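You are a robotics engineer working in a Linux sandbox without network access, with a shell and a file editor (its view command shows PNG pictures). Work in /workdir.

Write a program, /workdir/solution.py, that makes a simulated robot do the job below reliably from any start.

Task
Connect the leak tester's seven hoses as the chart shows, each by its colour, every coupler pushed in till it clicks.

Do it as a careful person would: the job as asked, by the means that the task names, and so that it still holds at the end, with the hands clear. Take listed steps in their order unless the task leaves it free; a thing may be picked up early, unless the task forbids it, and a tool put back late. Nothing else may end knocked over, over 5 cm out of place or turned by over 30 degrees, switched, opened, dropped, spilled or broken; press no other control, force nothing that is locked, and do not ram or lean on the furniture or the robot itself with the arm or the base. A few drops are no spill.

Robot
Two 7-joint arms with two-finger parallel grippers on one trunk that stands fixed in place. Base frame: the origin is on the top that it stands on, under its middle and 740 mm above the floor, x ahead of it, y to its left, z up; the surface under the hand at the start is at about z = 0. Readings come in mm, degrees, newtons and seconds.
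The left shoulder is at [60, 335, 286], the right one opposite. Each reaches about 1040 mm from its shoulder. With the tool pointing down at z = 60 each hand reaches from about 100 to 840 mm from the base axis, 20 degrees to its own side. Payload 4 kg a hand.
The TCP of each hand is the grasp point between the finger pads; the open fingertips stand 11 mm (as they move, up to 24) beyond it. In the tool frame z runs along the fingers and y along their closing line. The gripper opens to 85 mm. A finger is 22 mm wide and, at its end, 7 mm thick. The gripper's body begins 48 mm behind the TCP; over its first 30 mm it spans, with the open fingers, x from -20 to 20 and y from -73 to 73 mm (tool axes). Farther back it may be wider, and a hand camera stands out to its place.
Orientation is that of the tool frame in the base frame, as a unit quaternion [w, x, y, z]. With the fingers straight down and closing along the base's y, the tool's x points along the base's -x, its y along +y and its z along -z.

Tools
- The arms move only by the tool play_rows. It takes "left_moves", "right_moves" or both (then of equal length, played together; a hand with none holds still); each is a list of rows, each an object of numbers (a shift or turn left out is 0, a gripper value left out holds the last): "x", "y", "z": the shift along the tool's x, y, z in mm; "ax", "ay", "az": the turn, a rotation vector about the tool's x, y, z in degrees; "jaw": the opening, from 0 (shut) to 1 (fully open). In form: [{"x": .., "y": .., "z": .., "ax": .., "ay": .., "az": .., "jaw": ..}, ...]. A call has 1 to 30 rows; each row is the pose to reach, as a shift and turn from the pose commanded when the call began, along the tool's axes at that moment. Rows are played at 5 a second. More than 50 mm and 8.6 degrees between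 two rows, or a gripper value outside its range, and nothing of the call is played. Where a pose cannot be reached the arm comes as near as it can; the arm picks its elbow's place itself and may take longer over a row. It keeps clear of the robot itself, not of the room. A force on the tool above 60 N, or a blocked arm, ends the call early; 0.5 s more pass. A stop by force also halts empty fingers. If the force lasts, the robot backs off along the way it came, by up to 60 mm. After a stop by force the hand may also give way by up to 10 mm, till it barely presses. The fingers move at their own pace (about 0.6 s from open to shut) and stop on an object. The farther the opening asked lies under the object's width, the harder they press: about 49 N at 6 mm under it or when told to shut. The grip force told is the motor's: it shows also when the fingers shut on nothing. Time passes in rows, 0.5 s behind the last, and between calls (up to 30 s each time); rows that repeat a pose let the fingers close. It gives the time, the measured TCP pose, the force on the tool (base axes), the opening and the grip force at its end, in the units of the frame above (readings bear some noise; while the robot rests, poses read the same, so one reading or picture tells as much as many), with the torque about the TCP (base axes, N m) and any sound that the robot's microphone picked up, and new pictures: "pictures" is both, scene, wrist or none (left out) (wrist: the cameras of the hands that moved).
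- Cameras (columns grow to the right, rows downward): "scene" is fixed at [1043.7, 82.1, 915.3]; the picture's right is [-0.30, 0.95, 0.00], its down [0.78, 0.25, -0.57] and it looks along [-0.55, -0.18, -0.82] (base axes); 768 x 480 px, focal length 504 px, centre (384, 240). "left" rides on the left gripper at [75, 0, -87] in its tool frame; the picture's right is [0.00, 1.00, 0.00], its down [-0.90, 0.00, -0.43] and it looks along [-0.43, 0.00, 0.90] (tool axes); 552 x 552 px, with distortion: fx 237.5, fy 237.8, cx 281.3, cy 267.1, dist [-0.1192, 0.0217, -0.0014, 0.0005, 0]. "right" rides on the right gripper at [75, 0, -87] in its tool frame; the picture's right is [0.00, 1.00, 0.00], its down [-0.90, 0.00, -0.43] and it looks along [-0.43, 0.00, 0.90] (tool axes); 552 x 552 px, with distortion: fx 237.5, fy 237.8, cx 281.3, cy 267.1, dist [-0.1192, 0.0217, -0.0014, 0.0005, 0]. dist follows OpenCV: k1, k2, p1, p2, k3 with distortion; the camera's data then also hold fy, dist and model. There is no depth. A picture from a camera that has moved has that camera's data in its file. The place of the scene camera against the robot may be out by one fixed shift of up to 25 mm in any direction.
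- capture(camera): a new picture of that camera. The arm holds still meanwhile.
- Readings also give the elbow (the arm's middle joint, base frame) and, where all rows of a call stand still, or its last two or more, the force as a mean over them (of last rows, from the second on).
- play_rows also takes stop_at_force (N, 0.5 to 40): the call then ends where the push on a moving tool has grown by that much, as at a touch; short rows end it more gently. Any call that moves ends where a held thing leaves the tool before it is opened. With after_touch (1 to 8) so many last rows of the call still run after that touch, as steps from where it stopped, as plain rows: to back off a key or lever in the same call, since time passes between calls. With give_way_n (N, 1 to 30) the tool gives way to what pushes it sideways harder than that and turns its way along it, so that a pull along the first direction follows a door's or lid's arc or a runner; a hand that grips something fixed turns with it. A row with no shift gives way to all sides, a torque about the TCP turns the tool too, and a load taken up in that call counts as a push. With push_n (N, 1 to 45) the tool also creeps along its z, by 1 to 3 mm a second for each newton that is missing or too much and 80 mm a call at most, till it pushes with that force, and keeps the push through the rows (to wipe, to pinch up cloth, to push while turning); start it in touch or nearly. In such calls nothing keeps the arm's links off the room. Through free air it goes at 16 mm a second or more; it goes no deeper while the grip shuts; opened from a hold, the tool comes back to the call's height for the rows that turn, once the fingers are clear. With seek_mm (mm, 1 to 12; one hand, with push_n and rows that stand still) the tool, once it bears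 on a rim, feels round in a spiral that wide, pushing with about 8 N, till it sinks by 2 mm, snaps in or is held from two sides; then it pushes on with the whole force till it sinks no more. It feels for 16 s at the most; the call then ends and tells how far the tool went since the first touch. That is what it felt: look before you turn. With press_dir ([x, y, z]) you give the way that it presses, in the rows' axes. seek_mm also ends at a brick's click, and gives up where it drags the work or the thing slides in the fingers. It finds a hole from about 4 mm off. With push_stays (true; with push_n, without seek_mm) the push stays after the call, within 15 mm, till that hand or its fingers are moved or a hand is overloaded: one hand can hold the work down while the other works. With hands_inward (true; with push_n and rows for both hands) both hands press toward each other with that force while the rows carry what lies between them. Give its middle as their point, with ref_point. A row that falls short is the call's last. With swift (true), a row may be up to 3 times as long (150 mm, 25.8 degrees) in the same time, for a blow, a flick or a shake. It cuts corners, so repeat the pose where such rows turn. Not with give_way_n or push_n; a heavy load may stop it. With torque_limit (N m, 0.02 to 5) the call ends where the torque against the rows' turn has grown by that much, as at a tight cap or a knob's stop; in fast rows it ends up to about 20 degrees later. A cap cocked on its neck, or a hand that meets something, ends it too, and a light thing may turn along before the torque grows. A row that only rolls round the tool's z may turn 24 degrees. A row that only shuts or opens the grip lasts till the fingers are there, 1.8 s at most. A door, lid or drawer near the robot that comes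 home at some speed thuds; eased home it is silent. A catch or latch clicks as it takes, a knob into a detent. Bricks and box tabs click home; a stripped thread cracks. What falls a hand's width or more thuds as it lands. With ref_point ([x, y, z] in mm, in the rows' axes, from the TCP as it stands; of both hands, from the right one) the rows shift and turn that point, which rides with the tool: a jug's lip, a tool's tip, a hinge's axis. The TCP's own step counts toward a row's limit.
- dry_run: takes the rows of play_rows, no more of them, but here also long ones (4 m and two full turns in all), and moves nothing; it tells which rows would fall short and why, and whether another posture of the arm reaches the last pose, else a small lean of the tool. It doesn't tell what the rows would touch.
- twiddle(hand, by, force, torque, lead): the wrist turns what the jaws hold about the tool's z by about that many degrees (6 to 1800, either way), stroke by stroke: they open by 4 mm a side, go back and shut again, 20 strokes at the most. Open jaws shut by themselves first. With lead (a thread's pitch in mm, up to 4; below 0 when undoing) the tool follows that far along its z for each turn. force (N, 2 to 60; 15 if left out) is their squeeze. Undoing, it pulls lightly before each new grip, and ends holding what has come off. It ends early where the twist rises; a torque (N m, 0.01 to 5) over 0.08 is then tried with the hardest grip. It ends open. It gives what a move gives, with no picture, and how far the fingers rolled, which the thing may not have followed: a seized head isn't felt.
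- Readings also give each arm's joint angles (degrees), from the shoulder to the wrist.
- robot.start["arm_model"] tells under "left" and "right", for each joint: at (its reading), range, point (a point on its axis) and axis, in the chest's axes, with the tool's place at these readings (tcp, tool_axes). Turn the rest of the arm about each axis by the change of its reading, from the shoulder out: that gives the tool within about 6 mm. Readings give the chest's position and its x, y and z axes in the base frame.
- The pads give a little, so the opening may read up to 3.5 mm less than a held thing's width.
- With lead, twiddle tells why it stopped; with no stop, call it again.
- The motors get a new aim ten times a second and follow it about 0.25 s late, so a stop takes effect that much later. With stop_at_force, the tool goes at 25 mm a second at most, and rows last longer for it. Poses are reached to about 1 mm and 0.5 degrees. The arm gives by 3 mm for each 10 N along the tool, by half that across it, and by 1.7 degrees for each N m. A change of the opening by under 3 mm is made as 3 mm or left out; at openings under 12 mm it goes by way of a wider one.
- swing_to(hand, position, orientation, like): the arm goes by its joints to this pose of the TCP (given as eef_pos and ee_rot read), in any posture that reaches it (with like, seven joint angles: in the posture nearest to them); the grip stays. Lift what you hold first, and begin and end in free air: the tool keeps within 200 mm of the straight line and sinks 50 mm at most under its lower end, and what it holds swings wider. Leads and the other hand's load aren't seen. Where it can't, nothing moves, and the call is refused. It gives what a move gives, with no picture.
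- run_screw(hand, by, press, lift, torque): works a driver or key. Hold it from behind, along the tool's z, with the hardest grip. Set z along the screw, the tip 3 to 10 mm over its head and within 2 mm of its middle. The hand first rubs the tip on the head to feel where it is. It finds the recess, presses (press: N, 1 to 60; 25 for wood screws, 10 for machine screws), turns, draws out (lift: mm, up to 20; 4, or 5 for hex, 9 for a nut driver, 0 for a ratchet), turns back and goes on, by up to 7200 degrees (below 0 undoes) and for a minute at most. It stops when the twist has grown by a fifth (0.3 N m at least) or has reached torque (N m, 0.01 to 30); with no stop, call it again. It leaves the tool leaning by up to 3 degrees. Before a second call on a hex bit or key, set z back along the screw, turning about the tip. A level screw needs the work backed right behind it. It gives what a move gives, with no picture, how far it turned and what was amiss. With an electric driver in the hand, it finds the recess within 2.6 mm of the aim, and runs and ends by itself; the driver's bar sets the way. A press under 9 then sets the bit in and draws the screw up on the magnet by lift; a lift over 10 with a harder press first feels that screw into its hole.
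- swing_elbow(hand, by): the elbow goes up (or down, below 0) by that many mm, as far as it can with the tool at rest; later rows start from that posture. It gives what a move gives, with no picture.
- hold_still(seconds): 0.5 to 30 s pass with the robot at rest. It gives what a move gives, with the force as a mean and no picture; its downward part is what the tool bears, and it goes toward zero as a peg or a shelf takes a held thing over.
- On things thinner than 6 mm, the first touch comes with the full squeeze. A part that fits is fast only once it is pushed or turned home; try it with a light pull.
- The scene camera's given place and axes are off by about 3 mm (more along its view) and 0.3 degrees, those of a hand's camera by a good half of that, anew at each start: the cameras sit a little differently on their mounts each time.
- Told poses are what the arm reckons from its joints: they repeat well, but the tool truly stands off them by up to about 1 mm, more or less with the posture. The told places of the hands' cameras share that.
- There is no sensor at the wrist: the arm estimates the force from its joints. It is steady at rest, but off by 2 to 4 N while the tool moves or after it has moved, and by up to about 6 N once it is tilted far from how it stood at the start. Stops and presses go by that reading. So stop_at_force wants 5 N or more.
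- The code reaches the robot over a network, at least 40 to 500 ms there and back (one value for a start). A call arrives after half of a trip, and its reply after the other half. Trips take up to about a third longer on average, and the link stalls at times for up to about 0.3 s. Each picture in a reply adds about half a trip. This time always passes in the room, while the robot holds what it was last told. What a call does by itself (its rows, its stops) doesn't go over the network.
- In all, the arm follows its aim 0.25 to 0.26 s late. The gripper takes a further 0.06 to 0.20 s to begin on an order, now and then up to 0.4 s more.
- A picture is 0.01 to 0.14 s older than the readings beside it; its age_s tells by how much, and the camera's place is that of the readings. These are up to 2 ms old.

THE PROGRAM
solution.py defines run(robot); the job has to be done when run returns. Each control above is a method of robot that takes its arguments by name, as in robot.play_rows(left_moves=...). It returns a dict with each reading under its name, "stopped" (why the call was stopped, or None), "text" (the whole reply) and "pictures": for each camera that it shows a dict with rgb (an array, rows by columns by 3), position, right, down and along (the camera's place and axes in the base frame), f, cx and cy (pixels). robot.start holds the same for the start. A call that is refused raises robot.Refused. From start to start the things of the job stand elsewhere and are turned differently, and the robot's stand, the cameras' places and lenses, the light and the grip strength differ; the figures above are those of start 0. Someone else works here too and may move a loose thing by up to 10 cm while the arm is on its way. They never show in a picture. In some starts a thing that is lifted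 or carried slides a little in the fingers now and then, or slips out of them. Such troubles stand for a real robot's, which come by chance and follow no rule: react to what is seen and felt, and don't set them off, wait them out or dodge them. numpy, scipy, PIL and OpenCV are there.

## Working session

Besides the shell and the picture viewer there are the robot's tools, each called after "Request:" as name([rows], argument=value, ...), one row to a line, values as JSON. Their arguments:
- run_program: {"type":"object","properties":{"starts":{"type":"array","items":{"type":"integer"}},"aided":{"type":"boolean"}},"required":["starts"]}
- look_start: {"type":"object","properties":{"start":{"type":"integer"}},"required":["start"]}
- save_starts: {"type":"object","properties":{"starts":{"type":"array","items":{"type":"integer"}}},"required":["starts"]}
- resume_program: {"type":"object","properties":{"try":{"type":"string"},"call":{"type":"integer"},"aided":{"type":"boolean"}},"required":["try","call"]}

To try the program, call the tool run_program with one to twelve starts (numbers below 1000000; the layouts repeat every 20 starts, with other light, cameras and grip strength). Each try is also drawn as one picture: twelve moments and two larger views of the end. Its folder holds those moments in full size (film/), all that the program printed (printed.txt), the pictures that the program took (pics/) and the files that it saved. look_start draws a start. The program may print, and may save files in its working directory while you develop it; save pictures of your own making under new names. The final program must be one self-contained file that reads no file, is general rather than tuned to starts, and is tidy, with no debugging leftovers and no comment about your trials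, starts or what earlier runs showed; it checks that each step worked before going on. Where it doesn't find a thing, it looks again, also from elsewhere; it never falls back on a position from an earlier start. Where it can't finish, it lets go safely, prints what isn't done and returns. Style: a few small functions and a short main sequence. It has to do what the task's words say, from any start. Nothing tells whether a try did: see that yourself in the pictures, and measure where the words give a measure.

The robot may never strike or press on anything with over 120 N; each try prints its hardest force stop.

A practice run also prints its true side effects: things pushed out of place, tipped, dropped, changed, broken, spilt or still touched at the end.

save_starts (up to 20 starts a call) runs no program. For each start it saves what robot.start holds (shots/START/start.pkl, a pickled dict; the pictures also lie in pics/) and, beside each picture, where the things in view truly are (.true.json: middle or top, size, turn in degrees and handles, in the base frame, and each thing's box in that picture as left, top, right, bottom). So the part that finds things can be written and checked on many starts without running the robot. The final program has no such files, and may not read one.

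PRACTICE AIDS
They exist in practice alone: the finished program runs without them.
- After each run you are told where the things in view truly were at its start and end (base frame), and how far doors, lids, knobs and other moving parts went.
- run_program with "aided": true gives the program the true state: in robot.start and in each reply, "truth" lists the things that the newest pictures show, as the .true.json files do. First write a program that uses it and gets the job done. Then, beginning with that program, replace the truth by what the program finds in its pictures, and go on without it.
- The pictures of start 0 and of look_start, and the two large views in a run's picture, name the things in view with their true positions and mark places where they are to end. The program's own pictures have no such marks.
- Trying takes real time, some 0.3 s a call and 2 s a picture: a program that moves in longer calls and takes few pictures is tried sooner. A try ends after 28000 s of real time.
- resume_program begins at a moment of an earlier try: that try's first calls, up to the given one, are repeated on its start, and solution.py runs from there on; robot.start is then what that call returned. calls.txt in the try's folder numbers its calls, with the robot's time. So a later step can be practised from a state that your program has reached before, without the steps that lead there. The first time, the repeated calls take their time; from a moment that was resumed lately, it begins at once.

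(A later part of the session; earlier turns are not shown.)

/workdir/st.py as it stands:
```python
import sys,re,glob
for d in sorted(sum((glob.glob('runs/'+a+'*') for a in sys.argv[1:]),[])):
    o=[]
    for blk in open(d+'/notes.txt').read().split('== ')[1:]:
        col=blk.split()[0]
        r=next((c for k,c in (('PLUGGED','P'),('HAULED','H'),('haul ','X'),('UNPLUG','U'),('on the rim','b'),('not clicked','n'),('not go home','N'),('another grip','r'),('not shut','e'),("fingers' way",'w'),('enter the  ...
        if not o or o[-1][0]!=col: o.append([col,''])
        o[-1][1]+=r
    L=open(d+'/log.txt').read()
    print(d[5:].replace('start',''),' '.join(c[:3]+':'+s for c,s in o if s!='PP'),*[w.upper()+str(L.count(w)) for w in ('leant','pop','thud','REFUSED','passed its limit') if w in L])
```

```bash
cd /workdir && cat src/c_arm.py src/x_log.py build.sh mkres.py
```

```text
# ---------------------------------------------------------------- moving

UPPER_ARM, FOREARM, HAND, LINK_RADIUS = 420.8, 314.4, 309.5, 54
SWIVELS, MARGINS = np.arange(-60, 61, 7.5), np.array([2, 2, 2, 2, 2, 2, 15])
TORQUES = np.array([39, 39, 39, 39, 9, 9, 9]) * 1000
HAND_BALLS = np.array([(0, 0, -100, 42), (0, 0, -150, 42), (0, 0, -200, 44), (0, 0, -255, 46), (80, 0, -97, 32),
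                       (55, 0, -155, 32), (-36, 0, -92, 19), (-36, 0, -110, 19), (0, 48, -58, 22),
                       (0, -48, -58, 22), (0, 30, -25, 18), (0, -30, -25, 18)], float)


class Arm:
    """One arm: its kinematics, the room around it and its moves."""

    def __init__(self, cell, name):
        self.cell, self.name = cell, name
        model = cell.reading["arm_model"][name]
        chest = pose(cell.reading["chest position"], np.array(cell.reading["chest axes"]).T)
        self.zero, self.limits = np.array(model["at"]), np.array(model["range"])
        self.points = apply(chest, np.array(model["point"]))
        self.axes = unit(np.array(model["axis"]) @ chest[:3, :3].T)
        self.tool = chest @ pose(model["tcp"], np.array(model["tool_axes"]).T)
        self.shoulder, self.sense = np.r_[self.points[0, :2], self.points[1, 2]], -np.sign(self.axes[0, 2])
        self.aim, self.parked, self.squints = self.pose(), False, []

    def read(self, key):
        return np.array(self.cell.reading[f"{self.name}_{key}"], float)

    def pose(self):
        return pose(self.read("eef_pos"), Rotation.from_quat(np.roll(self.read("ee_rot"), -1)).as_matrix())

    def held_width(self):
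        """The width of what the fingers grip, or 0."""
        return float(self.read("opening")) if self.read("finger_force") > 15 and self.read("opening") > 2 else 0

    def forward(self, joints):
        """Joint points, joint axes and tool pose for each row of joint angles."""
        moved, points, axes = np.eye(4)[None].repeat(len(joints), 0), [], []
        for point, axis, angle in zip(self.points, self.axes, (joints - self.zero).T):
            points.append(moved[:, :3, :3] @ point + moved[:, :3, 3])
            axes.append(moved[:, :3, :3] @ axis)
            moved = moved @ pose(point) @ turn(axis, angle) @ pose(-point)
        return np.stack(points, 1), np.stack(axes, 1), moved @ self.tool

    def inverse(self, tools, swivels):
        """Joint angles for tool poses with the elbow swung so far from upright, and whether they reach them."""
        line = tools[:, :3, 3] - HAND * tools[:, :3, 2] - self.shoulder
        span = norm(line, axis=1, keepdims=True)
        length, line, swivels = span.clip(200, 730), line / span, np.radians(swivels)[:, None]
        along, up = (UPPER_ARM ** 2 - FOREARM ** 2 + length ** 2) / (2 * length), unit(Z - line[:, 2:] * line)
        side = np.cos(swivels) * up + np.sin(swivels) * np.cross(line, up)
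        elbow = along * line + np.sqrt(UPPER_ARM ** 2 - along ** 2) * side
        frame, joints = np.eye(4), []
        for link in (elbow, length * line - elbow, tools[:, :3, 2]):
            x, y, z = (link[:, None] @ frame[..., :3, :3])[:, 0].T
            spin, bend = np.degrees([np.arctan2(y, x), np.arctan2(np.hypot(x, y), z)])
            frame = frame @ turn(Z, spin) @ turn(Y, bend)
            joints += [self.sense * spin, bend]
        x, y, _ = (tools[:, None, :3, 0] @ frame[:, :3, :3])[:, 0].T
        joints = np.c_[-joints[0], np.stack(joints[1:], 1), self.sense * np.degrees(np.arctan2(-y, -x))]
        for _ in range(2):
            points, axes, got = self.forward(joints)
            slope = np.concatenate([np.cross(axes, got[:, None, :3, 3] - points) / HAND, axes], 2)
            error = np.c_[(tools - got)[:, :3, 3] / HAND, np.cross(got[:, :3, :3], tools[:, :3, :3], axis=1).sum(2) / 2]
            step = np.linalg.solve(slope.swapaxes(1, 2) @ slope + 1e-3 * np.eye(6), error[..., None])
            joints = joints + np.degrees(slope @ step)[..., 0]
        within = ((joints > self.limits[:, 0] + MARGINS) & (joints < self.limits[:, 1] - MARGINS)).all(1)
        return joints, within & (span == length)[:, 0]

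    def balls(self, joints):
        """Balls that enclose the arm and its hand, for each row of joint angles, and the tool poses."""
        points, axes, tools = self.forward(joints)
        links = [points[:, k] + part * (points[:, k + 2] - points[:, k]) + side * self.sense * axes[:, k + 2]
                 for k, sides in ((1, (0, 50)), (3, (-22, 22))) for part in np.linspace(.25, 1, 6) for side in sides]
        centres = np.concatenate([np.stack(links, 1), apply(tools, HAND_BALLS[:, :3])], 1)
        return centres, np.r_[[LINK_RADIUS] * len(links), HAND_BALLS[:, 3]], tools

    def room(self, joints, floor=None):
        """The least gap to the tester, the table and the robot; with a floor, also the fingertips' gap to it."""
        centres, radii, tools = self.balls(joints)
        local = apply(inv(self.cell.bench), centres)
        boxes = [*FIXTURES, *(PORTS[port] + [(0, -4, -4), (56, 4, 4)] for port in self.cell.plugged)]
        gaps = [box_gaps(local, boxes), local[..., 2], norm(centres[..., :2], axis=-1) - 45]
        for arm in self.cell.arms:
            column = np.c_[np.tile(arm.shoulder[:2], (centres[..., 0].size, 1)), centres[..., 2].clip(0, 290).ravel()]
            gap = norm(centres - column.reshape(centres.shape), axis=-1) - 65
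            gap[:, :12] += 500 * (arm is self)
            gaps.append(gap)
        tips = apply(inv(self.cell.bench) @ tools, grid([0], [0] if floor is None else (-35, 0, 35), [12]))
        gap = np.minimum((np.min(gaps, 0) - radii).min(1), box_gaps(tips, FIXTURES).min(1) - 13)
        if floor is not None:
            gap = np.min([gap, box_gaps(tips, FIXTURES[-1:]).min(1) - 40, tips[:, 1, 2] - floor], 0)
            others, sizes, _ = self.other.balls(self.other.read("joint angles")[None])
            apart = norm(centres[:, :, None] - others[0, ::2], axis=-1) - radii[:, None] - sizes[::2]
            gap = np.minimum(gap, apart.min((1, 2)) - 40)
        return gap

    @property
    def other(self):
        return next(arm for arm in self.cell.arms if arm is not self)

    def strength(self, joints):
        """How hard the joints let the fingers push toward the tester."""
        points, axes, tools = self.forward(joints)
        levers = np.cross(axes, apply(tools, 17 * Z[None]) - points) @ self.cell.bench[:3, 0]
        return (TORQUES / np.abs(levers).clip(1)).min(1)

    def swivel(self):
        """How far the elbow is swung from upright now."""
        joints = self.inverse(self.aim[None].repeat(len(SWIVELS), 0), SWIVELS)[0]
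        return SWIVELS[norm((joints - self.read("joint angles"))[:, :4], axis=1).argmin()]

    def posture(self, tools, push=0, swivels=SWIVELS):
        """For each sequence of tool poses: the cost of the best posture that serves it, and its first joint angles."""
        shape = (len(tools), len(swivels), tools.shape[1])
        swivels = np.broadcast_to(np.reshape(swivels, (-1, 1)), shape).ravel()
        joints, reached = self.inverse(np.broadcast_to(tools[:, None], shape + (4, 4)).reshape(-1, 4, 4), swivels)
        gap = np.full(len(joints), -1.)
        gap[reached] = self.room(joints[reached])
        cost = np.where(gap > 0, 6 * np.exp(-gap / 8), np.inf) + (swivels / 45) ** 2
        cost += np.exp((12 - joints[:, [3, 5]]).clip(max=30) / 6).sum(1) + (np.abs(joints[:, [4, 6]]) / 140).sum(1) ** 2
        cost = cost.reshape(shape).max(2)
        cost[np.abs(np.diff(joints.reshape(shape + (7,)), axis=2)).max((2, 3), initial=0) > 170] = np.inf
        if push:
            cost += push * ((50 - self.strength(joints[shape[2] - 1::shape[2]])).clip(0) / 4).reshape(cost.shape) ** 2
        return cost.min(1), joints.reshape(shape + (7,))[np.arange(len(tools)), cost.argmin(1), 0]

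    def route(self, goal, floor):
        """Joint-space corners of a clear way from the present posture to the goal."""
        start, random = self.read("joint angles"), self.cell.random
        needed = min(12, self.room(np.array([start, goal]), floor).min() - 3)
        if self.room(np.linspace(start, goal, 40), floor).min() > needed:
            return np.array([start, goal])
        best, spread = np.linspace(start, goal, 4), np.array([0, 1, 1, 0])[:, None] * (10 + np.abs(goal - start) / 6)
        for attempt in range(20):
            ways = (best + spread * random.normal(size=(80, 4, 7)) * random.uniform(0, 1.5, (80, 1, 1)))
            ways = np.r_[best[None], ways.clip(*self.limits.T)]
            steps = np.linspace(ways[:, :-1], ways[:, 1:], 14, axis=2)
            lack = (needed - self.room(steps.reshape(-1, 7), floor)).clip(0).reshape(len(ways), -1)
            pick = (10 * lack.sum(1) + norm(np.diff(ways, axis=1), axis=2).sum(1)).argmin()
            best = ways[pick]
            if attempt >= 3 and not lack[pick].any():
                return best
        raise Setback(f"no clear way for the {self.name} arm")

    def swing(self, tool, like=None):
        """One swing to a tool pose, in the posture nearest to these joint angles or to the present ones."""
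        orientation = np.roll(Rotation.from_matrix(tool[:3, :3]).as_quat(), 1)
        like = self.read("joint angles") if like is None else like
        stopped = self.cell.call("swing_to", hand=self.name, position=tool[:3, 3].tolist(),
                                 orientation=orientation.tolist(), like=like.tolist())["stopped"]
        self.aim = self.pose() if stopped else tool
        if stopped:
            raise Setback(f"the {self.name} arm was stopped: {stopped}")

    def travel(self, goal, floor=70, tool=None):
        """Goes by a clear way to these joint angles, or to a tool pose close to them."""
        corners = self.route(goal, floor)
        stops = np.array([stop for a, b in zip(corners, corners[1:])
                          for stop in np.linspace(a, b, 2 + int(np.abs(b - a)[:6].max() / 60))[1:]])
        tools = self.forward(stops)[2]
        tools[-1] = tools[-1] if tool is None else tool
        for aim, stop in zip(tools, stops):
            self.swing(aim, stop)

    def joints_for(self, tools, push):
        cost, joints = self.posture(np.array([tools]), push)
        if np.isinf(cost[0]):
            raise Setback(f"out of the {self.name} arm's reach")
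        return joints[0]

    def go(self, *tools, push=0):
        """Goes to the first tool pose, in a posture that also serves the others."""
        goal = self.joints_for(tools, push)
        self.other.park()
        self.parked = False
        self.travel(goal, tool=tools[0])

    def carry(self, *tools, push=0, step=25):
        """Takes a held thing straight to the first tool pose, in a posture that also serves the others.

        Where its hose pulls taut, the hand goes one step back.
        """
        aim, start, taut = self.aim, self.read("joint angles"), max(13, norm(self.read("contact_force")) + 4)
        change, swing = as_row(inv(aim) @ tools[0]), self.joints_for(tools, push) - start
        if np.abs(swing).max() > 170:
            raise Setback("the hand would have to turn over")
        parts = np.linspace(0, 1, 2 + int(max(norm(change[:3]) / step, np.abs(swing).max() / 20)))
        for before, part in zip(parts, parts[1:]):
            self.swing(aim @ as_pose(part * change), start + part * swing)
            if norm(self.read("contact_force")) > taut:
                self.swing(aim @ as_pose(before * change), start + before * swing)
                raise Setback("the hose is caught")

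    def park(self):
        """Folds the arm up over its own shoulder."""
        if not self.parked:
            self.travel(np.array([-20, -5, 0, 72, 0, 100, self.read("joint angles")[6]]))
            self.parked = True

    def play(self, steps, opening=None, **options):
        """Plays rows of shifts and turns; tells whether they ran without a stop."""
        rows = [dict(zip(("x", "y", "z", "ax", "ay", "az"), step)) for step in np.array(steps, float).tolist()]
        if opening is not None:
            rows[0]["jaw"] = opening / 85
        stopped = self.cell.call("play_rows", **{f"{self.name}_moves": rows}, **options)["stopped"]
        if stopped or "push_n" in options:
            self.aim = self.pose()
        return not stopped

    def slide(self, tool, step=25, **options):
        """Moves in a straight line; tells whether it got there without a stop."""
        change, self.aim = as_row(inv(self.aim) @ tool), tool
        count = min(30, 1 + int(max(norm(change[:3]) / step, norm(change[3:]) / 6)))
        return self.play(np.linspace(0, change, count + 1)[1:], **options)

    def jaws(self, opening):
        self.play([[]], opening)

    def look(self, port=None):
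        """A picture that also shows what sits in this port, its camera set straight by earlier sights of the fingers."""
        picture = self.cell.call("capture", camera=self.name)["pictures"][self.name]
        view = HandView(picture, self.cell.bench, self.cell.plugged - {port})
        view.pose = view.pose @ shift(X, np.median(self.squints or [0]))
        return view


class Cell:
    """The robot, its latest reading, where the bench stands and which ports are plugged."""

    def __init__(self, robot):
        self.robot, self.reading, self.bench = robot, robot.start, np.eye(4)
        self.plugged, self.doubted, self.clicks, self.random = set(), set(), 0, np.random.default_rng(0)
        self.arms = [Arm(self, name) for name in ("left", "right")]

    def mouth(self, port):
        return self.bench @ pose(PORTS[port])

    def unfinished(self):
        return [colour for colour, ports in CHART.items() if not self.plugged.issuperset(ports)]

    def call(self, control, **arguments):
        """Works a control and listens: a snap is a coupler going home, a pop puts all plugged ones in doubt."""
        try:
            reply = getattr(self.robot, control)(**arguments)
        except self.robot.Refused as refusal:
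            raise Setback(str(refusal)) from None
        self.reading = {**self.reading, **reply}
        heard = " ".join(line for line in reply["text"].splitlines() if line.startswith("heard"))
        self.clicks += "snap" in heard
        if "pop" in heard:
            self.doubted |= self.plugged
        return self.reading

import pickle,time,os
np.set_printoptions(precision=1,suppress=True,linewidth=200)
NOTES=open('notes.txt','w')
_print=print
def print(*a,file=None,**k):
    k['flush']=True
    if file is None and isinstance(a[0],(Setback,str)) and not str(a[0]).startswith(('[','  truth')): _print(*a,**k)
    _print(*a,file=file or NOTES,**k)
def note(*a): _print(*[str(x).replace('array','') for x in a],file=NOTES,flush=True)
def yaw_of(f): return np.degrees(np.arctan2(f[1,0],f[0,0]))
def tool_angles(h): return Rotation.from_matrix((h@turn(X,180))[:3,:3]).as_euler('ZXY',degrees=True).round()
def force_in(arm): return arm.read('contact_force')@arm.cell.bench[:3,:3]
ATTEMPTS=50
def state(arm,frame,hold):
    e=inv(frame)@arm.pose()@inv(hold)
    return 'depth %.1f'%(NOSE-e[0,3]),e[1:3,3],Rotation.from_matrix(e[:3,:3]).as_rotvec(degrees=True).round().astype(int)+0,'F',force_in(arm).round().astype(int),*[l[:60] for l in arm.cell.reading['text'].split('\n') if l.startswith(('heard','stopped'))]
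def note_found(cell,colour,found):
    B=inv(cell.bench)
    note('found',*[f"{(B@f)[:3,3].round().astype(int)}y{yaw_of(B@f):.0f}"+(f"t{np.degrees(np.arcsin(f[2,0])):.0f}" if abs(f[2,0])>.01 else '') for f in found])
def note_truth(arm,colour,f):
    T=[t for t in arm.cell.reading.get('truth') or [] if t['name']==colour+' coupler']
    if T:
        t=min(T,key=lambda t:norm(t['centre']-f[:3,3]));g=pose(t['centre'])@turn(Z,t['yaw']-90)@shift(X,11);e=inv(g)@f
        print('  truth err',e[:3,3],round(yaw_of(e)),'tilt',t.get('tilt'),'z',t['centre'][2])
_call=Cell.call
LOG=[];CALLS=open('log.txt','w') if __name__!='solution' or 1 else None
def _logged(self,c,**k):
    try: r=_call(self,c,**k)
    except Setback as e:
        print(len(LOG),'REFUSED',c,e,file=CALLS,flush=True);raise
    LOG.append((c,k,{a:b for a,b in r.items() if a not in('pictures','arm_model')},self.bench))
    n=k.get('hand') or k.get('camera') or [a for a in k if a.endswith('moves')][0][:-6]
    if n=='scene': return r
    extra=[l for l in r['text'].split('\n') if not l.startswith(('left_','right_','time','chest','right j','left j','stops so far'))]
    print(len(LOG),c[:5],n[0],r['time'],apply(inv(self.bench),np.array([r[n+'_eef_pos']]))[0],np.round(r[n+'_joint angles']).astype(int),np.array(r[n+'_contact_force'])@self.bench[:3,:3],r[n+'_opening'],(r['stopped'] or '')[:70],[e for e in extra if not e.startswith('stopped')] if c!='capture' else '',file=CALLS,flush=True)
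    if c=='capture':
        pickle.dump(dict(pic=r['pictures'][n],bench=self.bench,truth=r.get('truth'),tool=[a for a in self.arms if a.name==n][0].pose()),open('cap%03d.pkl'%len(LOG),'wb'))
        print('[%d]'%len(LOG),end=' ')
    return r
Cell.call=_logged

def note_fit(*a): pass

def note_scene(arm): pass
def note_first(): return Counter()
#!/bin/bash
cd /workdir; cat src/a_base.py src/b_see.py src/c_arm.py src/d_job.py > solution.py; for x in "$@"; do cat src/$x.py >> solution.py; done; python -m py_compile solution.py && wc -l solution.py
# usage: mkres.py run call attempts [seed]  -> solution.py that resumes there (config inlined)
import sys,re,pickle,glob,os,json,base64,zlib
run,call,att=sys.argv[1],int(sys.argv[2]),int(sys.argv[3]);seed=int(sys.argv[4]) if len(sys.argv)>4 else 0
start=int(run.split('start')[1]);pl=[];last=0
for l in open(f'runs/{run}/notes.txt'):
    m=re.findall(r'^\[(\d+)\]',l)
    if m: last=int(m[0])
    if l.startswith('PLUGGED') and last<call: pl.append(int(l.split()[1]))
    if l.startswith('UNPLUG') and last<call: pl.remove(int(l.split()[1]))
bench=pickle.load(open(sorted(glob.glob(f'runs/{run}/cap*.pkl'))[0],'rb'))['bench']
first=pickle.load(open(f'shots/{start if os.path.exists(f"shots/{start}") else start%20}/start.pkl','rb'))
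first={k:v for k,v in first.items() if k in('arm_model','chest position','chest axes')}
cfg=dict(start=start,bench=bench.tolist(),plugged=pl,attempts=att,seed=seed,doubted=eval(sys.argv[5]) if len(sys.argv)>5 else [])
os.system('./build.sh x_log x_resume')
s=open('solution.py').read().replace("json.load(open('/workdir/resume.json'))",repr(cfg)).replace("pickle.load(open('/workdir/shots/%d/start.pkl'%(cfg['start']%20),'rb'))",repr(first))
s+='FIRST=%s\n'%os.environ.get('FIRST',0)
if os.environ.get('ONLY'): s=s.replace("    ATTEMPTS=cfg['attempts']","    ATTEMPTS=cfg['attempts'];Cell.unfinished=lambda c:[k for k in %r if not c.plugged.issuperset(CHART[k])]"%os.environ['ONLY'].split(','))
open('solution.py','w').write(s);print(pl)
```

```bash
cd /workdir && cat src/b_see.py; cat nt.sh nb.sh u3.py ed.py; ls runs | tail -40
```

```text
# ---------------------------------------------------------------- seeing

class View:
    """A picture with its camera."""

    def __init__(self, picture):
        self.rgb = picture["rgb"].astype(np.float32)
        self.pose = pose(picture["position"], np.c_[picture["right"], picture["down"], picture["along"]])
        self.focal = np.array([picture["f"], picture.get("fy", picture["f"])])
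        self.centre = np.array([picture["cx"], picture["cy"]])
        self.dist = np.array(picture.get("dist", np.zeros(5)), float)

    def pixels(self, points):
        local = apply(inv(self.pose), points)
        x, y = np.moveaxis(local[..., :2] / local[..., 2:].clip(1), -1, 0).clip(-2, 2)
        k1, k2, p1, p2, k3 = self.dist
        r2 = x * x + y * y
        gain = 1 + r2 * (k1 + r2 * (k2 + r2 * k3))
        bent = [x * gain + 2 * p1 * x * y + p2 * (r2 + 2 * x * x), y * gain + 2 * p2 * x * y + p1 * (r2 + 2 * y * y)]
        return (np.stack(bent, -1) * self.focal + self.centre).astype(np.float32)

    def sample(self, image, points):
        """The image's values at a 2-D array of points; 0 outside the picture."""
        return cv2.remap(image, self.pixels(points), None, cv2.INTER_LINEAR)


def module_colours(view):
    """How blue, green and orange each pixel is."""
    red, green, blue = np.moveaxis(cv2.GaussianBlur(view.rgb, (0, 0), 1), 2, 0)
    excess = [10 * np.minimum(blue - red, 1.5 * (blue - green)), 16 * np.minimum(green - red, 4 * (green - blue)),
              8 * np.minimum(red - blue, 1.6 * (red - green))]
    return (np.stack(excess, -1) / (red + green + blue + 40)[..., None] - .6).clip(0, 1)


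def find_bench(views, guess=None):
    """The bench frame that lays the tester's coloured modules over the pictures, and how well it does."""
    points = np.array([(x, y, z) for y in np.arange(40, 700, 18.) for x, z in ((0, 20), (0, 80), (-12, 100), (-58, 100), (25, 0))])
    inside = [(low < points[:, 1]) & (points[:, 1] < high) & (points[:, 0] <= 0) for low, high in MODULES.values()]
    weights, images = np.where(inside, 1, -.15).T, [module_colours(view) for view in views]

    def best(frames):
        scores = sum((view.sample(image, apply(frames, points)) * weights).sum((1, 2)) for view, image in zip(views, images))
        return frames[scores.argmax()], scores.max()

    middle = shift(Y, PORTS[:, 1].mean())
    if guess is None:
        places = pose(grid(range(200, 800, 25), range(-350, 350, 25), [0]))
        guess = max((best(places @ turn(Z, yaw) @ inv(middle)) for yaw in range(-120, 121, 6)), key=lambda b: b[1])[0]
    for size in (8, 4, 2, 1):
        x, y, yaw = size * grid(*[range(-3, 4)] * 3).T
        guess, score = best(guess @ middle @ shift(X, x) @ shift(Y, y) @ turn(Z, yaw / 5) @ inv(middle))
    return guess, score


def climb(score, frame, steps, rounds=3):
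    """The frame near this one with the highest score; steps are along x, y, z, then about x, y, z."""
    moves = grid(*[(-step, 0, step) if step else [0] for step in steps])
    for scale in np.repeat(.5 ** np.arange(rounds), 2):
        frames = frame @ as_pose(scale * moves)
        scores = score(frames)
        frame = frames[scores.argmax()]
    return frame, scores.max()


HUES = {"red": (352, 15), "orange": (18, 9), "yellow": (45, 17), "green": (139, 30), "blue": (221, 25)}


def ramp(value, low, high):
    return ((value - low) / (high - low)).clip(0, 1)


class HandView(View):
    """A hand camera's picture, sorted into the hoses' colours. The fingers and the plugged couplers count as unseen."""

    def __init__(self, picture, bench, plugged):
        super().__init__(picture)
        right, down = np.meshgrid(*((np.arange(size) - centre) / focal
                                    for size, centre, focal in zip(self.rgb.shape[1::-1], self.centre, self.focal)))
        self.seen = np.float32(down < np.where(np.abs(right) < .1, .42, .08))
        table = apply(bench, grid(range(20, 280, 10), range(-150, 860, 10), [0]))[None]
        grey = np.median(self.sample(self.rgb, table)[self.sample(self.seen, table) > .9], 0)
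        balanced = cv2.GaussianBlur(self.rgb / grey, (0, 0), .6)
        hue, vivid, value = np.moveaxis(cv2.cvtColor(balanced, cv2.COLOR_RGB2HSV), 2, 0)
        self.light = light = balanced.mean(2)
        around = cv2.resize(percentile_filter(light[2::4, 2::4], 70, 29), light.shape[::-1])
        headroom = (252 / grey.mean() / around - 1).clip(.05, .3)
        coloured = ramp(vivid, .2, .45) * ramp(value, .1, .25)
        self.maps = {name: coloured * ramp(np.abs((hue - middle + 180) % 360 - 180), width + 2, width - 2)
                     for name, (middle, width) in HUES.items()}
        self.maps["white"] = (1 - coloured) * ramp((light / around - 1) / headroom, .15, .6)
        self.maps["black"] = (1 - coloured) * ramp(light / around, .55, .38)
        glint = cv2.morphologyEx(light, cv2.MORPH_TOPHAT, np.ones((7, 7))) / around
        self.maps["steel"] = cv2.dilate((1 - coloured) * ramp(glint, .1, .2), np.ones((5, 5)))
        covered = np.zeros(light.shape, np.float32)
        for port in plugged:
            outline = self.pixels(apply(bench, PORTS[port] + grid((0, 33), (-9, 9), (-6, 6))))
            cv2.fillConvexPoly(covered, cv2.convexHull(outline.astype(np.int32)), 1)
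        hoses = {name: cv2.morphologyEx(self.maps[name], cv2.MORPH_TOPHAT, np.ones((13, 13))) * self.seen
                 for name in CHART if name not in ("yellow", "black")}
        self.hidden = {colour: np.max([covered] + [hoses[name] for name in hoses if name != colour], 0) for colour in CHART}
        self.ahead = {name: image * self.seen * (1 - covered) for name, image in self.maps.items()}


def occupied(views, points, *apart_from):
    """How surely something is at each point: all the pictures show the same colour there."""
    return np.max([np.min([view.sample(view.ahead[name], points) for view in views], 0)
                   for name in views[0].maps if name not in apart_from], 0)


def match(views, colour, frames, step=2):
    """How well a coupler of this colour at each frame explains the pictures, up to 1; parts of it may be hidden."""
    along, across = grid(np.arange(-33 + step / 2, 23, step), np.arange(-12 + step / 2, 12, step)).T
    radius = np.interp(along, [-25.1, -25, 7, 7.1, 15], [0, 8, 8, 4.5, 3])
    height = np.sqrt((radius ** 2 - across ** 2).clip(0))
    sleeve, nut, unlike = (height > 0) & (along > -13), (height > 0) & (along < -13), colour != "yellow"
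    own = np.where(sleeve, 1, np.where(nut, -.5 * unlike, -.6)) / sleeve.sum()
    brass = np.where(nut, 1, np.where(sleeve, -.5 * unlike, -.6 * (along < -10))) / nut.sum()
    origin, axis, shown, visible = frames[:, None, :3, 3], frames[:, None, :3, 0], 0, 0
    for view in views:
        side = unit(np.cross(view.pose[:3, 3] - origin, axis))
        points = origin + along[:, None] * axis + across[:, None] * side + height[:, None] * np.cross(axis, side)
        shown += np.array([view.sample(view.ahead[colour], points) @ own, view.sample(view.ahead["yellow"], points) @ brass])
        visible += 1 - np.array([own, brass]).clip(0) @ view.sample(view.hidden[colour], points).T
    return (shown.clip(0) / visible.clip(.65 * len(views))).prod(0) ** (.5 if unlike else 1)


def resting(frames):
    """These coupler frames set down on the table: flat, or nose first where the hose holds the tail up."""
    droop = np.arcsin(frames[..., 2, 0].clip(0))
    height = np.maximum(RADIUS * np.cos(droop) + NUT * np.sin(droop), TIP_RADIUS * np.cos(droop) + NOSE * np.sin(droop))
    places = frames[..., :3, 3] * (1, 1, 0) + np.multiply.outer(height, Z)
    return pose(places) @ turn(Z, heading(frames)) @ turn(Y, -np.degrees(droop))


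def fit_coupler(views, colour, frame):
    """The best frame near this one and its score; resting on the table, unless the pictures say otherwise."""
    score = partial(match, views, colour)
    free, free_score = climb(score, frame, (2, 2, 4, 0, 8, 6))
    low, low_score = climb(lambda tries: score(resting(tries)), resting(free), (1, 1, 0, 0, 10, 3))
    return (resting(low), low_score) if low_score > .9 * free_score or free[2, 3] < RADIUS else (free, free_score)


def follow_hose(views, colour, frame):
    """The coupler's frame, then level frames along its hose, every 15 mm; and how clearly the hose shows at each."""
    bend, rise = grid(range(-32, 33, 4), (-6, -3, 0, 3, 6, 10)).T
    frames, clarity = [frame @ shift(X, 15)], []
    for _ in range(7):
        last = level(frames[-1], frames[-1][2, 3])
        tries = last @ turn(Z, bend) @ shift(X, 15) @ shift(Z, rise.clip(3 - last[2, 3]))
        points = last[:3, 3] + (tries - last)[:, None, :3, 3] * np.linspace(.3, 1.6, 9)[:, None]
        shown = np.array([view.sample(cv2.blur(view.maps[colour], (3, 3)), points) for view in views])
        hidden = [view.sample(view.hidden[colour], points) for view in views]
        agreed = .7 * np.minimum(shown.max(0), (shown + hidden).min(0)) + .3 * shown.mean(0)
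        scores = agreed.mean(1) - (bend / 70) ** 2 - ((rise + 2) / 36) ** 2
        frames.append(tries[scores.argmax()])
        clarity.append(scores.max())
    return np.array([frame] + frames[1:]), np.array(clarity)


def likely_frames(views, bench, colour):
    """Level frames, headed every way, at the spots where the pictures show a blob of this colour next to brass."""
    axes = range(10, 310, 4), range(-200, 920, 4), range(8, 80, 6)
    spots, blobs = apply(bench, grid(*axes)).reshape(len(axes[0]), -1, 3), []
    for view in views:
        own, brass = view.ahead[colour], cv2.blur(view.maps["yellow"], (7, 7))
        blob = (cv2.blur(own, (9, 9)) - .7 * cv2.blur(own, (31, 31))) * cv2.dilate(brass, np.ones((29, 29)))
        blobs.append(view.sample(blob, spots).reshape(*map(len, axes)))
    blobs = np.sort(blobs, 0)[:2].mean(0)
    peaks = np.argsort(-blobs * (blobs == maximum_filter(blobs, (3, 3, 1))), axis=None)[:80]
    return (pose(spots.reshape(-1, 3)[peaks])[:, None] @ turn(Z, np.arange(0, 360, 15.)) @ shift(X, 3)).reshape(-1, 4, 4)


def find_couplers(views, bench, colour):
    """The frames of this colour's loose couplers, the surest first."""
    frames = likely_frames(views, bench, colour)
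    scores, fits = match(views, colour, frames, 4), []
    for _ in range(6):
        first = frames[scores.argmax()]
        scores[(norm((frames - first)[:, :2, 3], axis=1) < 15) & (frames[:, :3, 0] @ first[:3, 0] > 0)] = 0
        frame, score = fit_coupler(views, colour, first)
        local, clarity = inv(bench) @ frame, follow_hose(views, colour, frame)[1][:4].mean()
        possible = local[0, 3] + 20 * local[0, 0] > 15 and (local[2, 3] < 25 or local[0, 0] > .7 or local[0, 3] > 60)
        at_port = norm(local[:3, 3] - PORTS[list(CHART[colour])] - (30, 0, 0), axis=1).min() < 15
        note_fit(local, score, clarity, possible)
        if possible and score + clarity / 4 > (.5 if at_port else .63):
            fits.append((score * (1 + clarity) * (4 + local[0, 0]), frame))
    found = []
    for _, frame in sorted(fits, key=lambda fit: -fit[0]):
        if all(norm((frame - other)[:2] @ (-9, 0, 0, 1)) > 14 for other in found):
            found.append(frame)
    return found


def off_centre(view, frame):
    """How far to the side the camera shows the middle between the fingers that hold a coupler at this frame."""
    points = apply(frame, grid(np.arange(-12, 18, .25), np.arange(-20, 20.1, .25), [5])).reshape(-1, 161, 3)
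    patch = cv2.GaussianBlur(view.sample(view.rgb, points), (0, 0), 2)
    edges = norm(np.gradient(np.sqrt(patch + 10), axis=1), axis=2)
    edges = edges.clip(0, np.percentile(edges, 92))
    edges -= edges.mean()
    strips = {fold / 4: edges[:, 20 + fold:141 + fold] for fold in range(-20, 21)}
    return max(strips, key=lambda fold: (strips[fold] * strips[fold][:, ::-1]).sum())


def find_port(view, frame):
    """The frame of the port near this one, from its dark hole in a brass ring, and how clearly that shows."""
    radius, angle = grid((1, 2.2, 4.4, 5.8, 6.4), np.radians(range(0, 360, 20))).T
    points = np.c_[0 * angle, radius * np.cos(angle), radius * np.sin(angle)]

    def ring(tries):
        brass, light = (view.sample(image, apply(tries, points)) for image in (view.maps["yellow"], view.light))
        rim, hole = light[:, radius > 4].mean(1), light[:, radius < 3].mean(1)
        return brass[:, radius > 5].mean(1) - brass[:, radius < 5].mean(1) + (rim - hole) / (rim + hole + .1)

    tries = frame @ pose(grid(range(-13, 14), range(-9, 10), [0]))
    return climb(ring, tries[ring(tries).argmax()], (.5, .5, 0, 0, 0, 0))
#!/bin/bash
grep -v -E "^(press|touch|    fit|way down|relaxed|  truth err)" runs/$1/notes.txt | sed -E 's/([0-9]\.[0-9]{2})[0-9]+/\1/g; s/ squint [-0-9.]+ strength \[[0-9. ]+\]//; s/ +/ /g; s/\[ /[/g; s/ \]/]/g; s/ crowd / c/; s/ 180 ([lr])/ \1/; s/ 480 ([lr])/ S\1/; s/ aside / a/; s/\] \[[0-9]+\] \[([0-9]+)\] found/,\1]/; s/\.0( |$)/\1/g; s/ \[inf inf\] \[0 -4 0 0\]/ X/; s/^plan/p/; s/ \(the readings.*//; s/; the commanded.*//; s/the fingers have not shut.*/EMPTY/; s/the [a-z]* coupler //; s/needs another grip/regrip/; s/^(== [a-z]+ [0-9]+) .*/\1/' | cut -c1-130 | tr '\n' '|' | sed 's/|==/\n==/g' | if [ -z "$2" ]; then sed -E '/PLUGGED/{s/\|p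 [^|]*//g;s/\|\[[0-9]+\] (hover|port)[^|]*//g;s/\|shut[^|]*//}'; else cat; fi; echo
#!/bin/bash
./nt.sh $1 v | grep "== $2" | sed -n "$3" | sed -E 's/\|shut \[[^]]*\]/|s/; s/\|draw[^|]*//; s/the coupler //; s/\|\[[0-9]+\] hover[^|]*//g; s/\|slid[^|]*//; s/^== //; s/needs another grip/regrip/; s/(\|caught[^|]*)+/|CAUGHT/; s/ \[(inf|[0-9.]+) (inf|[0-9.]+)\]/ \1,\2/g' | cut -c1-${4:-210}
from lib import *
import re
def show(run,ks):
    d='runs/'+run;st=int(d.split('start')[1]);B=pickle.load(open(sorted(glob.glob(d+'/cap*.pkl'))[0],'rb'))['bench'];c=mk(st,B)
    for l in open(d+'/log.txt'):
        m=re.match(r'(\d+) (\w+) +([lr]) \S+ (\[[^]]*\]) \[([^]]*)\]',l)
        if m and int(m[1]) in ks:
            a=c.arms[m[3]=='r'];j=np.array(m[5].split(),float);cen,rad,t=a.balls(j[None]);g=(box_gaps(apply(inv(B),cen),FIXTURES)-rad)[0,:24]
            sw=np.arange(-90,91,2.5);J,ok=a.inverse(t.repeat(len(sw),0),sw);k=norm((J-j)[:,:4],axis=1).argmin()
            cc,rr,_=a.balls(J);G=(box_gaps(apply(inv(B),cc),FIXTURES)-rr)[:,:24].min(1)
            print(m[1],m[2],m[4],j.astype(int),'gap %.0f ball %d swivel %.0f'%(g.min(),g.argmin(),sw[k]),'gaps',G[12:61:6].round().astype(int))
def sub(path, *pairs):
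    s=open(path).read()
    for old,new in pairs:
        assert s.count(old)==1,(path,old,s.count(old))
        s=s.replace(old,new)
    open(path,'w').write(s)
def cut(path,a,b,new):
    s=open(path).read();i=s.index(a);j=s.index(b,i) if b else len(s)
    open(path,'w').write(s[:i]+new+s[j:])
A,B,C,D=('src/a_base.py','src/b_see.py','src/c_arm.py','src/d_job.py')
020_start31
021_start22
022_start32
022_start33
022_start34
022_start35
022_start36
022_start37
022_start38
022_start39
022_start40
022_start42
022_start44
022_start47
023_start33
024_start33
025_start113
025_start117
025_start53
025_start57
025_start60
025_start62
025_start64
025_start67
025_start73
025_start77
025_start93
025_start97
026_start117
027_start73
028_start100
028_start107
028_start133
028_start137
028_start153
028_start157
028_start173
028_start177
028_start80
028_start87
```

```bash
cd /workdir && python st.py 028; grep -n "UNPLUG" runs/028*/notes.txt | cut -c1-170; cat src/x_resume.py
```

```text
028_100 red:PrP yel:rPP gre:PrP
028_107 red:rPP ora:PrrrrrUcrrcrUrrrrrUrrrrrU whi:rrrrrH??rPHnP?Hr POP2 THUD2
028_133 red:PrP ora:PrrrP gre:PrrrrrUrrrcrUrrrcrUnP ora:wwwwwP gre:UUUUUUU POP1 THUD1
028_137 red:rPP yel:PrP ora:PrP
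028_153 red:PrP ora:PrP
028_157 red:rPP yel:PrP ora:PrP THUD1
028_173 red:nPrP ora:PrrrP
028_177 red:rbrPnP yel:PrP ora:PrrrrrHPP blu:PnP POP1
028_80 red:PrP yel:rPnP gre:PrP
028_87 red:rrrrrH?PnUP ora:PrrrrrUrrrrrHPP whi:rnUPP LEANT2 POP1
runs/028_start107/notes.txt:149:UNPLUG 10 depth 11.8 [ 0.6 -0.3] [0 1 1] F [-23   6   0]
runs/028_start107/notes.txt:202:UNPLUG 10 depth 11.6 [ 0.9 -0.8] [0 2 2] F [-23   6   0]
runs/028_start107/notes.txt:252:UNPLUG 10 depth 12.0 [ 0.8 -0.6] [0 1 1] F [-24   7   0]
runs/028_start107/notes.txt:300:UNPLUG 10 depth 11.9 [ 0.7 -0.8] [0 2 1] F [-23   7   1]
runs/028_start107/notes.txt:470:UNPLUG 1 depth -20.3 [ 2.7 -0.1] [0 0 0] F [ 0  1 -1] heard: pop
runs/028_start107/notes.txt:538:UNPLUG 1 depth -20.8 [2.7 0.3] [0 0 0] F [1 0 0] heard: pop
runs/028_start133/notes.txt:197:UNPLUG 8 depth 9.9 [-2.3 -0.6] [ 0  1 -6] F [-28  -3   0]
runs/028_start133/notes.txt:248:UNPLUG 8 depth 10.4 [-1.7 -0.1] [ 0  2 -5] F [-28  -3   2]
runs/028_start133/notes.txt:299:UNPLUG 8 depth 8.5 [-0.5 -0.6] [ 0  1 -5] F [-25  -3   0]
runs/028_start133/notes.txt:472:UNPLUG 6 depth 10.3 [-0.3 -0.8] [0 2 4] F [-35   4   0]
runs/028_start133/notes.txt:483:UNPLUG 6 depth 9.8 [-0.4 -0.5] [0 2 4] F [-36   3   0]
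runs/028_start133/notes.txt:494:UNPLUG 6 depth 10.0 [-0.5 -0.5] [0 2 5] F [-35   4   1]
runs/028_start133/notes.txt:505:UNPLUG 6 depth 9.4 [-0.1 -0.6] [0 2 5] F [-35   4   0]
runs/028_start133/notes.txt:516:UNPLUG 6 depth 9.3 [-0.2 -0.7] [0 2 4] F [-35   1   1]
runs/028_start133/notes.txt:527:UNPLUG 6 depth 9.2 [-0.6 -0.5] [0 2 5] F [-35   4   0]
runs/028_start133/notes.txt:538:UNPLUG 6 depth 9.5 [-0.4 -0.7] [0 2 5] F [-37   5   0]
runs/028_start177/notes.txt:180:UNPLUG 7 depth -16.0 [6.3 0.6] [0 0 2] F [1 2 0] heard: pop
runs/028_start87/notes.txt:122:UNPLUG 11 depth 8.3 [-1.7 -0.7] [0 1 1] F [-25   5   0]
runs/028_start87/notes.txt:234:UNPLUG 7 depth 5.8 [-0.6 -0.5] [0 2 3] F [-30   2   0]
runs/028_start87/notes.txt:278:UNPLUG 7 depth -21.2 [ 0.1 -0.5] [0 0 1] F [0 0 1] heard: pop
runs/028_start87/notes.txt:438:UNPLUG 3 depth -25.5 [-2.   0.7] [0 0 0] F [ 0 -1  1]

def run(robot):
    import json
    cfg=json.load(open('/workdir/resume.json'))
    first=pickle.load(open('/workdir/shots/%d/start.pkl'%(cfg['start']%20),'rb'))
    class R:
        Refused=robot.Refused
        def __getattr__(s,n): return getattr(robot,n)
    r=R();r.start={**first,**{k:v for k,v in robot.start.items() if k!='pictures'}}
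    cell=Cell(r);cell.bench=np.array(cfg['bench']);cell.plugged=set(cfg['plugged'])
    cell.random=np.random.default_rng(cfg['seed'])
    for arm in cell.arms: arm.parked=abs(arm.read('joint angles')[1]+5)<2
    global ATTEMPTS,CHART
    ATTEMPTS=cfg['attempts']
    cell.doubted=set(cfg.get('doubted',[]))
    connect_all(cell)
    print("not connected: %s"%cell.unfinished())

def note_first(): return Counter(dict.fromkeys(CHART,FIRST))
def note_scene(arm):
    p=arm.cell.call('capture',camera='scene')['pictures']['scene'];cv2.imwrite('scene%03d.png'%len(LOG),p['rgb'][...,::-1])
```

```bash
cd /workdir && sed -n 138,152p runs/028_start107/notes.txt | cut -c1-200; grep -n -E "^(39[5-9]|40[0-9]|41[0-2]) " runs/028_start107/log.txt | cut -c1-220 | head -30; sed -n 1,6p runs/028_start107/calls.txt | cut -c1-200
```

```text
shut [-0.2 -0.4 -0.7] 3.1
lay down 120.0 489.0 0.0 3.0
caught [-4.5  2.7 -4.3] [31.3 37.1 -7.6]
!! the coupler needs another grip
== orange 5 785.0
[406] [408] [410] found [106 562  27]y-33t-4
plan 7 180 r [22.7 11.4] [ 0  0 10 -1] crowd 1.4
plan 7 480 r [10.1  6.7] [ 0  0 20  4] crowd 0.0
[412] [414] [416] plan 10 78 r [24.7  4.9] [ 0 24 10  0] crowd 0.0
[418] hover [0. 2.] -3 0.11
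shut [-0.6 -0.2 -0.1] 15.5
UNPLUG 10 depth 11.8 [ 0.6 -0.3] [0 1 1] F [-23   6   0]
!! the coupler does not come out
== orange 6 834.3
[430] [432] [434] found [106 564  24]y-31t-12
395:395 play_ r 769.9 [170.6 511.7  31.1] [ 21  69 -10  40  -1  74 -67] [-6.8  5.8  2.6] 3.1  []
396:396 play_ r 772.3 [168.7 513.3  33.8] [ 21  69 -10  40  -1  75 -67] [ 1.6  0.6 -0.1] 30.4  []
397:397 play_ r 775.8 [189.5 508.7  96. ] [ 20  67  -9  34  -1  84 -66] [-0.8  1.5 -0.6] 30.1  []
398:398 play_ r 777.0 [187.  510.1  95.2] [ 20  67 -10  34  -1  84 -66] [-3.1  2.4 -2.4] 59.5  []
399:399 play_ r 780.4 [176.  513.4 147.5] [ 21  65 -10  28  -2  91 -68] [-4.5  2.7 -4.3] 59.5 stopped in row 4 (right hand): the force on the tool changed by as muc []
400:400 play_ r 782.2 [176.7 538.6 144.4] [ 24  76  -8   2  -3 105 -64] [ 0.4 -0.5  0. ] 60.1  ['right hand out of reach, approached as far as the arm can: row 2 (row 2: joint 4 at its end (1 is at the shoulder); short b
401:401 play_ r 783.0 [176.7 538.6 144.4] [ 24  76  -8   2  -3 105 -64] [ 0.5 -0.5 -0.2] 60.1  []
402:402 play_ r 783.9 [176.7 538.6 144.4] [ 24  76  -8   2  -3 105 -64] [ 0.4 -0.5 -0.2] 60.1  []
403:403 play_ r 785.0 [175.5 537.8 155.8] [ 24  75  -7   2  -5 106 -64] [-1.1  0.6 -2.8] 60.1  ['right hand out of reach, approached as far as the arm can: row 1 (row 1: joint 4 at its end (1 is at the shoulder); short b
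404:404 swing r 787.8 [ 79.8 509.7 175.3] [ 36  57   6  39  -8  87 -68] [ 1.4  0.3 -0.6] 60.1  []
405:405 swing r 790.3 [ 48.7 403.  190.3] [ 50  37  22  77 -14  68 -72] [ 2.3 -0.5  0. ] 60.1  []
406:406 captu r 790.3 [ 48.7 403.  190.3] [ 50  37  22  77 -14  68 -72] [ 2.3 -0.5  0. ] 60.1  
407:407 play_ r 792.1 [-13.7 448.1 195. ] [ 67  45  29  66  -2  73 -91] [-1.3 -0.2  0.3] 60.1  []
408:408 captu r 792.1 [-13.7 448.1 195. ] [ 67  45  29  66  -2  73 -91] [-1.3 -0.2  0.3] 60.1  
409:409 play_ r 794.1 [ 49.5 492.8 190.2] [ 46  50  20  52 -15  80 -76] [ 0.5 -0.4  0.5] 60.1  []
410:410 captu r 794.1 [ 49.5 492.8 190.2] [ 46  50  20  52 -15  80 -76] [ 0.5 -0.4  0.5] 60.1  
411:411 swing r 807.2 [ 54.9 420.9 190.2] [ 48  40  20  73 -13  70 -73] [ 0.3  1.3 -0.3] 60.1  []
412:412 captu r 807.2 [ 54.9 420.9 190.2] [ 48  40  20  73 -13  70 -73] [ 0.3  1.3 -0.3] 60.1  
1 5.9 s swing_to
2 8.7 s swing_to
3 15.5 s swing_to
4 15.6 s capture
5 17.5 s play_rows
6 17.6 s capture
```

```bash
cd /workdir && sed -n 465,474p runs/028_start133/notes.txt | cut -c1-200; sed -n 225,236p runs/028_start87/notes.txt | cut -c1-200;  sed -n 272,280p runs/028_start87/notes.txt | cut -c1-200
```

```text
[1223] [1225] [1227] found
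[1229] [1231] [1233] found
[1235] [1237] [1239] found
[1241] [1243] [1245] found
[1247] [1249] [1251] plan 6 78 r [35.4  3. ] [ 0  8 20  0] crowd 0.0
[1253] hover [ 1.5 -1.2] 3 0.64
shut [-0.3 -0.1 -0.3] 16.8
UNPLUG 6 depth 10.3 [-0.3 -0.8] [0 2 4] F [-35   4   0]
!! the coupler does not come out
== green 1 2595.6
lay down 105.0 449.0 0.0 3.5
!! the coupler needs another grip
== orange 5 1160.4
[552] [554] [556] found [ 26 433  14]y52t14
plan 10 180 l [inf inf] [ 0 -4  0 -2] crowd 23.6
plan 10 480 r [10.7  9.1] [-25   0 -10   5] crowd 2.9
[558] [560] [562] plan 7 78 r [30.3  1.8] [ 0  8 10  0] crowd 0.1
[564] hover [ 6.  -0.8] 2 0.72
shut [-0.1 -0.3 -0.2] 15.1
UNPLUG 7 depth 5.8 [-0.6 -0.5] [0 2 3] F [-30   2   0]
!! the coupler does not come out
== orange 6 1213.5
[676] [678] [680] found [ 28 434  12]y52t10
plan 10 180 l [inf inf] [ 0 -4  0 -2] crowd 30.3
plan 10 480 r [10.4  8.6] [-25   0  10   4] crowd 4.4
[682] [684] [686] plan 7 78 r [30.6  2.4] [ 0 16 10  0] crowd 0.2
[689] hover [ 5.6 -0.7] 1 0.74
shut [ 0.  -0.8 -0.2] 15.6
UNPLUG 7 depth -21.2 [ 0.1 -0.5] [0 0 1] F [0 0 1] heard: pop
haul 145.0 382.0 0.0 320.0 0.0 0.4
HAULED
```

```bash
cd /workdir && grep -E "^(41[89]|42[0-6]) " runs/028_start107/log.txt | cut -c1-420; echo; grep -E "^(125[3-9]|126[0-1]) " runs/028_start133/log.txt | cut -c1-420; echo; sed -n 100,135p runs/028_start107/notes.txt | grep -B12 -A3 "PLUGGED 10" | cut -c1-150; grep -n -B22 "PLUGGED 10" runs/028_start107/notes.txt | grep press | cut -c1-120
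```

```text
418 captu r 815.0 [ 42.7 508.1 142.9] [ 26  41 -10  85 -15  34 -65] [ 0.5  0.4 -0.3] 60.1  
419 play_ r 816.6 [ 42.7 508.3 143.1] [ 26  41 -10  85 -15  34 -65] [ 1.   0.  -0.3] 30.1  []
420 swing r 817.6 [ 37.8 520.1 118.4] [ 27  44 -10  84 -15  32 -65] [ 1.2 -0.2  0.4] 30.1  []
421 play_ r 820.9 [ 27.9 544.5  61.9] [ 29  52 -10  80 -15  27 -64] [ 0.9 -1.   0.8] 30.1  []
422 play_ r 822.2 [ 27.9 546.8  63. ] [ 29  52 -10  80 -15  27 -64] [ 1.2  2.1 -1.2] 15.5  []
423 play_ r 824.2 [ 28.5 547.5  62.6] [ 27  53 -11  79 -16  29 -62] [-23.1   5.8  -0.2] 15.2  []
424 swing r 825.1 [ 28.5 547.5  62.6] [ 27  53 -11  79 -16  29 -63] [ 1.4 -1.1 -0.7] 15.2  []
425 play_ r 826.1 [ 28.5 547.6  62.7] [ 27  53 -11  79 -16  29 -63] [ 1.7 -0.7 -0.8] 30.1  []
426 play_ r 829.0 [ 40.1 524.2 113.6] [ 25  46 -12  82 -16  32 -62] [ 1.2 -1.2  0.3] 30.1  []

1253 captu r 2574.7 [ 57.5 316.3 146.6] [  5  34 -24 100 -11  48 -62] [ 2.3 -0.4  0.1] 60.1  
1254 play_ r 2576.7 [ 57.5 316.5 146.2] [  5  34 -24 100 -11  48 -62] [ 2.3 -0.4  0.1] 30.0  []
1255 swing r 2577.9 [ 47.3 319.9 121.1] [  6  37 -24 101 -10  46 -60] [ 1.9 -1.1 -0.3] 30.0  []
1256 play_ r 2581.3 [ 26.1 326.8  63.2] [ 10  43 -23 103 -10  36 -60] [ 0.8 -1.6  0.4] 30.0  []
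1257 play_ r 2582.6 [ 26.3 326.2  63.3] [ 10  43 -23 103 -10  36 -60] [ 1.2 -2.6  0.9] 16.8  []
1258 play_ r 2584.8 [ 26.9 327.1  62.5] [  8  44 -24 102 -10  38 -58] [-35.5   3.7  -0.4] 16.8  []
1259 swing r 2585.9 [ 27.  327.2  62.5] [  8  44 -24 102 -10  38 -58] [-0.2 -1.6 -0.4] 16.8  []
1260 play_ r 2587.2 [ 27.  327.2  62.5] [  8  44 -24 102 -10  38 -58] [-0.3 -0.7 -0.4] 29.6  []
1261 play_ r 2590.3 [ 48.5 321.8 115.4] [  5  39 -25  99 -11  47 -57] [-0.1 -1.8 -0.1] 29.6  []

72-press depth -4.7 [-0.4 -0.3] [0 0 0] F [19  0 -1] 4
73-press depth -4.2 [-0.4 -0.4] [0 0 0] F [22  0 -1] 4
74-press depth -0.9 [-0.4 -0.2] [0 0 0] F [19 -1 -1] 3
75-press depth -0.9 [-0.5 -0.2] [0 0 0] F [22 -1 -1] 3
76-press depth 2.3 [-0.8  0.5] [0 0 0] F [20 -1  1] heard: snap 2
88-press depth 0.6 [-1.7 -0.8] [ 0  0 -1] F [ 8 -1 -1] 4
89-press depth 2.5 [-1.2 -0.7] [0 0 0] F [12  0 -2] 4
90-press depth 4.2 [-1.7 -0.7] [ 0  0 -1] F [18  1 -1] 4
91-press depth 4.5 [-1.2 -0.9] [0 0 0] F [21  0  0] 4
92-press depth 4.7 [-1.3 -0.8] [0 0 0] F [23  0  0] 4
93-press depth 9.9 [-1.2 -0.7] [0 0 0] F [18  1  1] heard: snap 3
```

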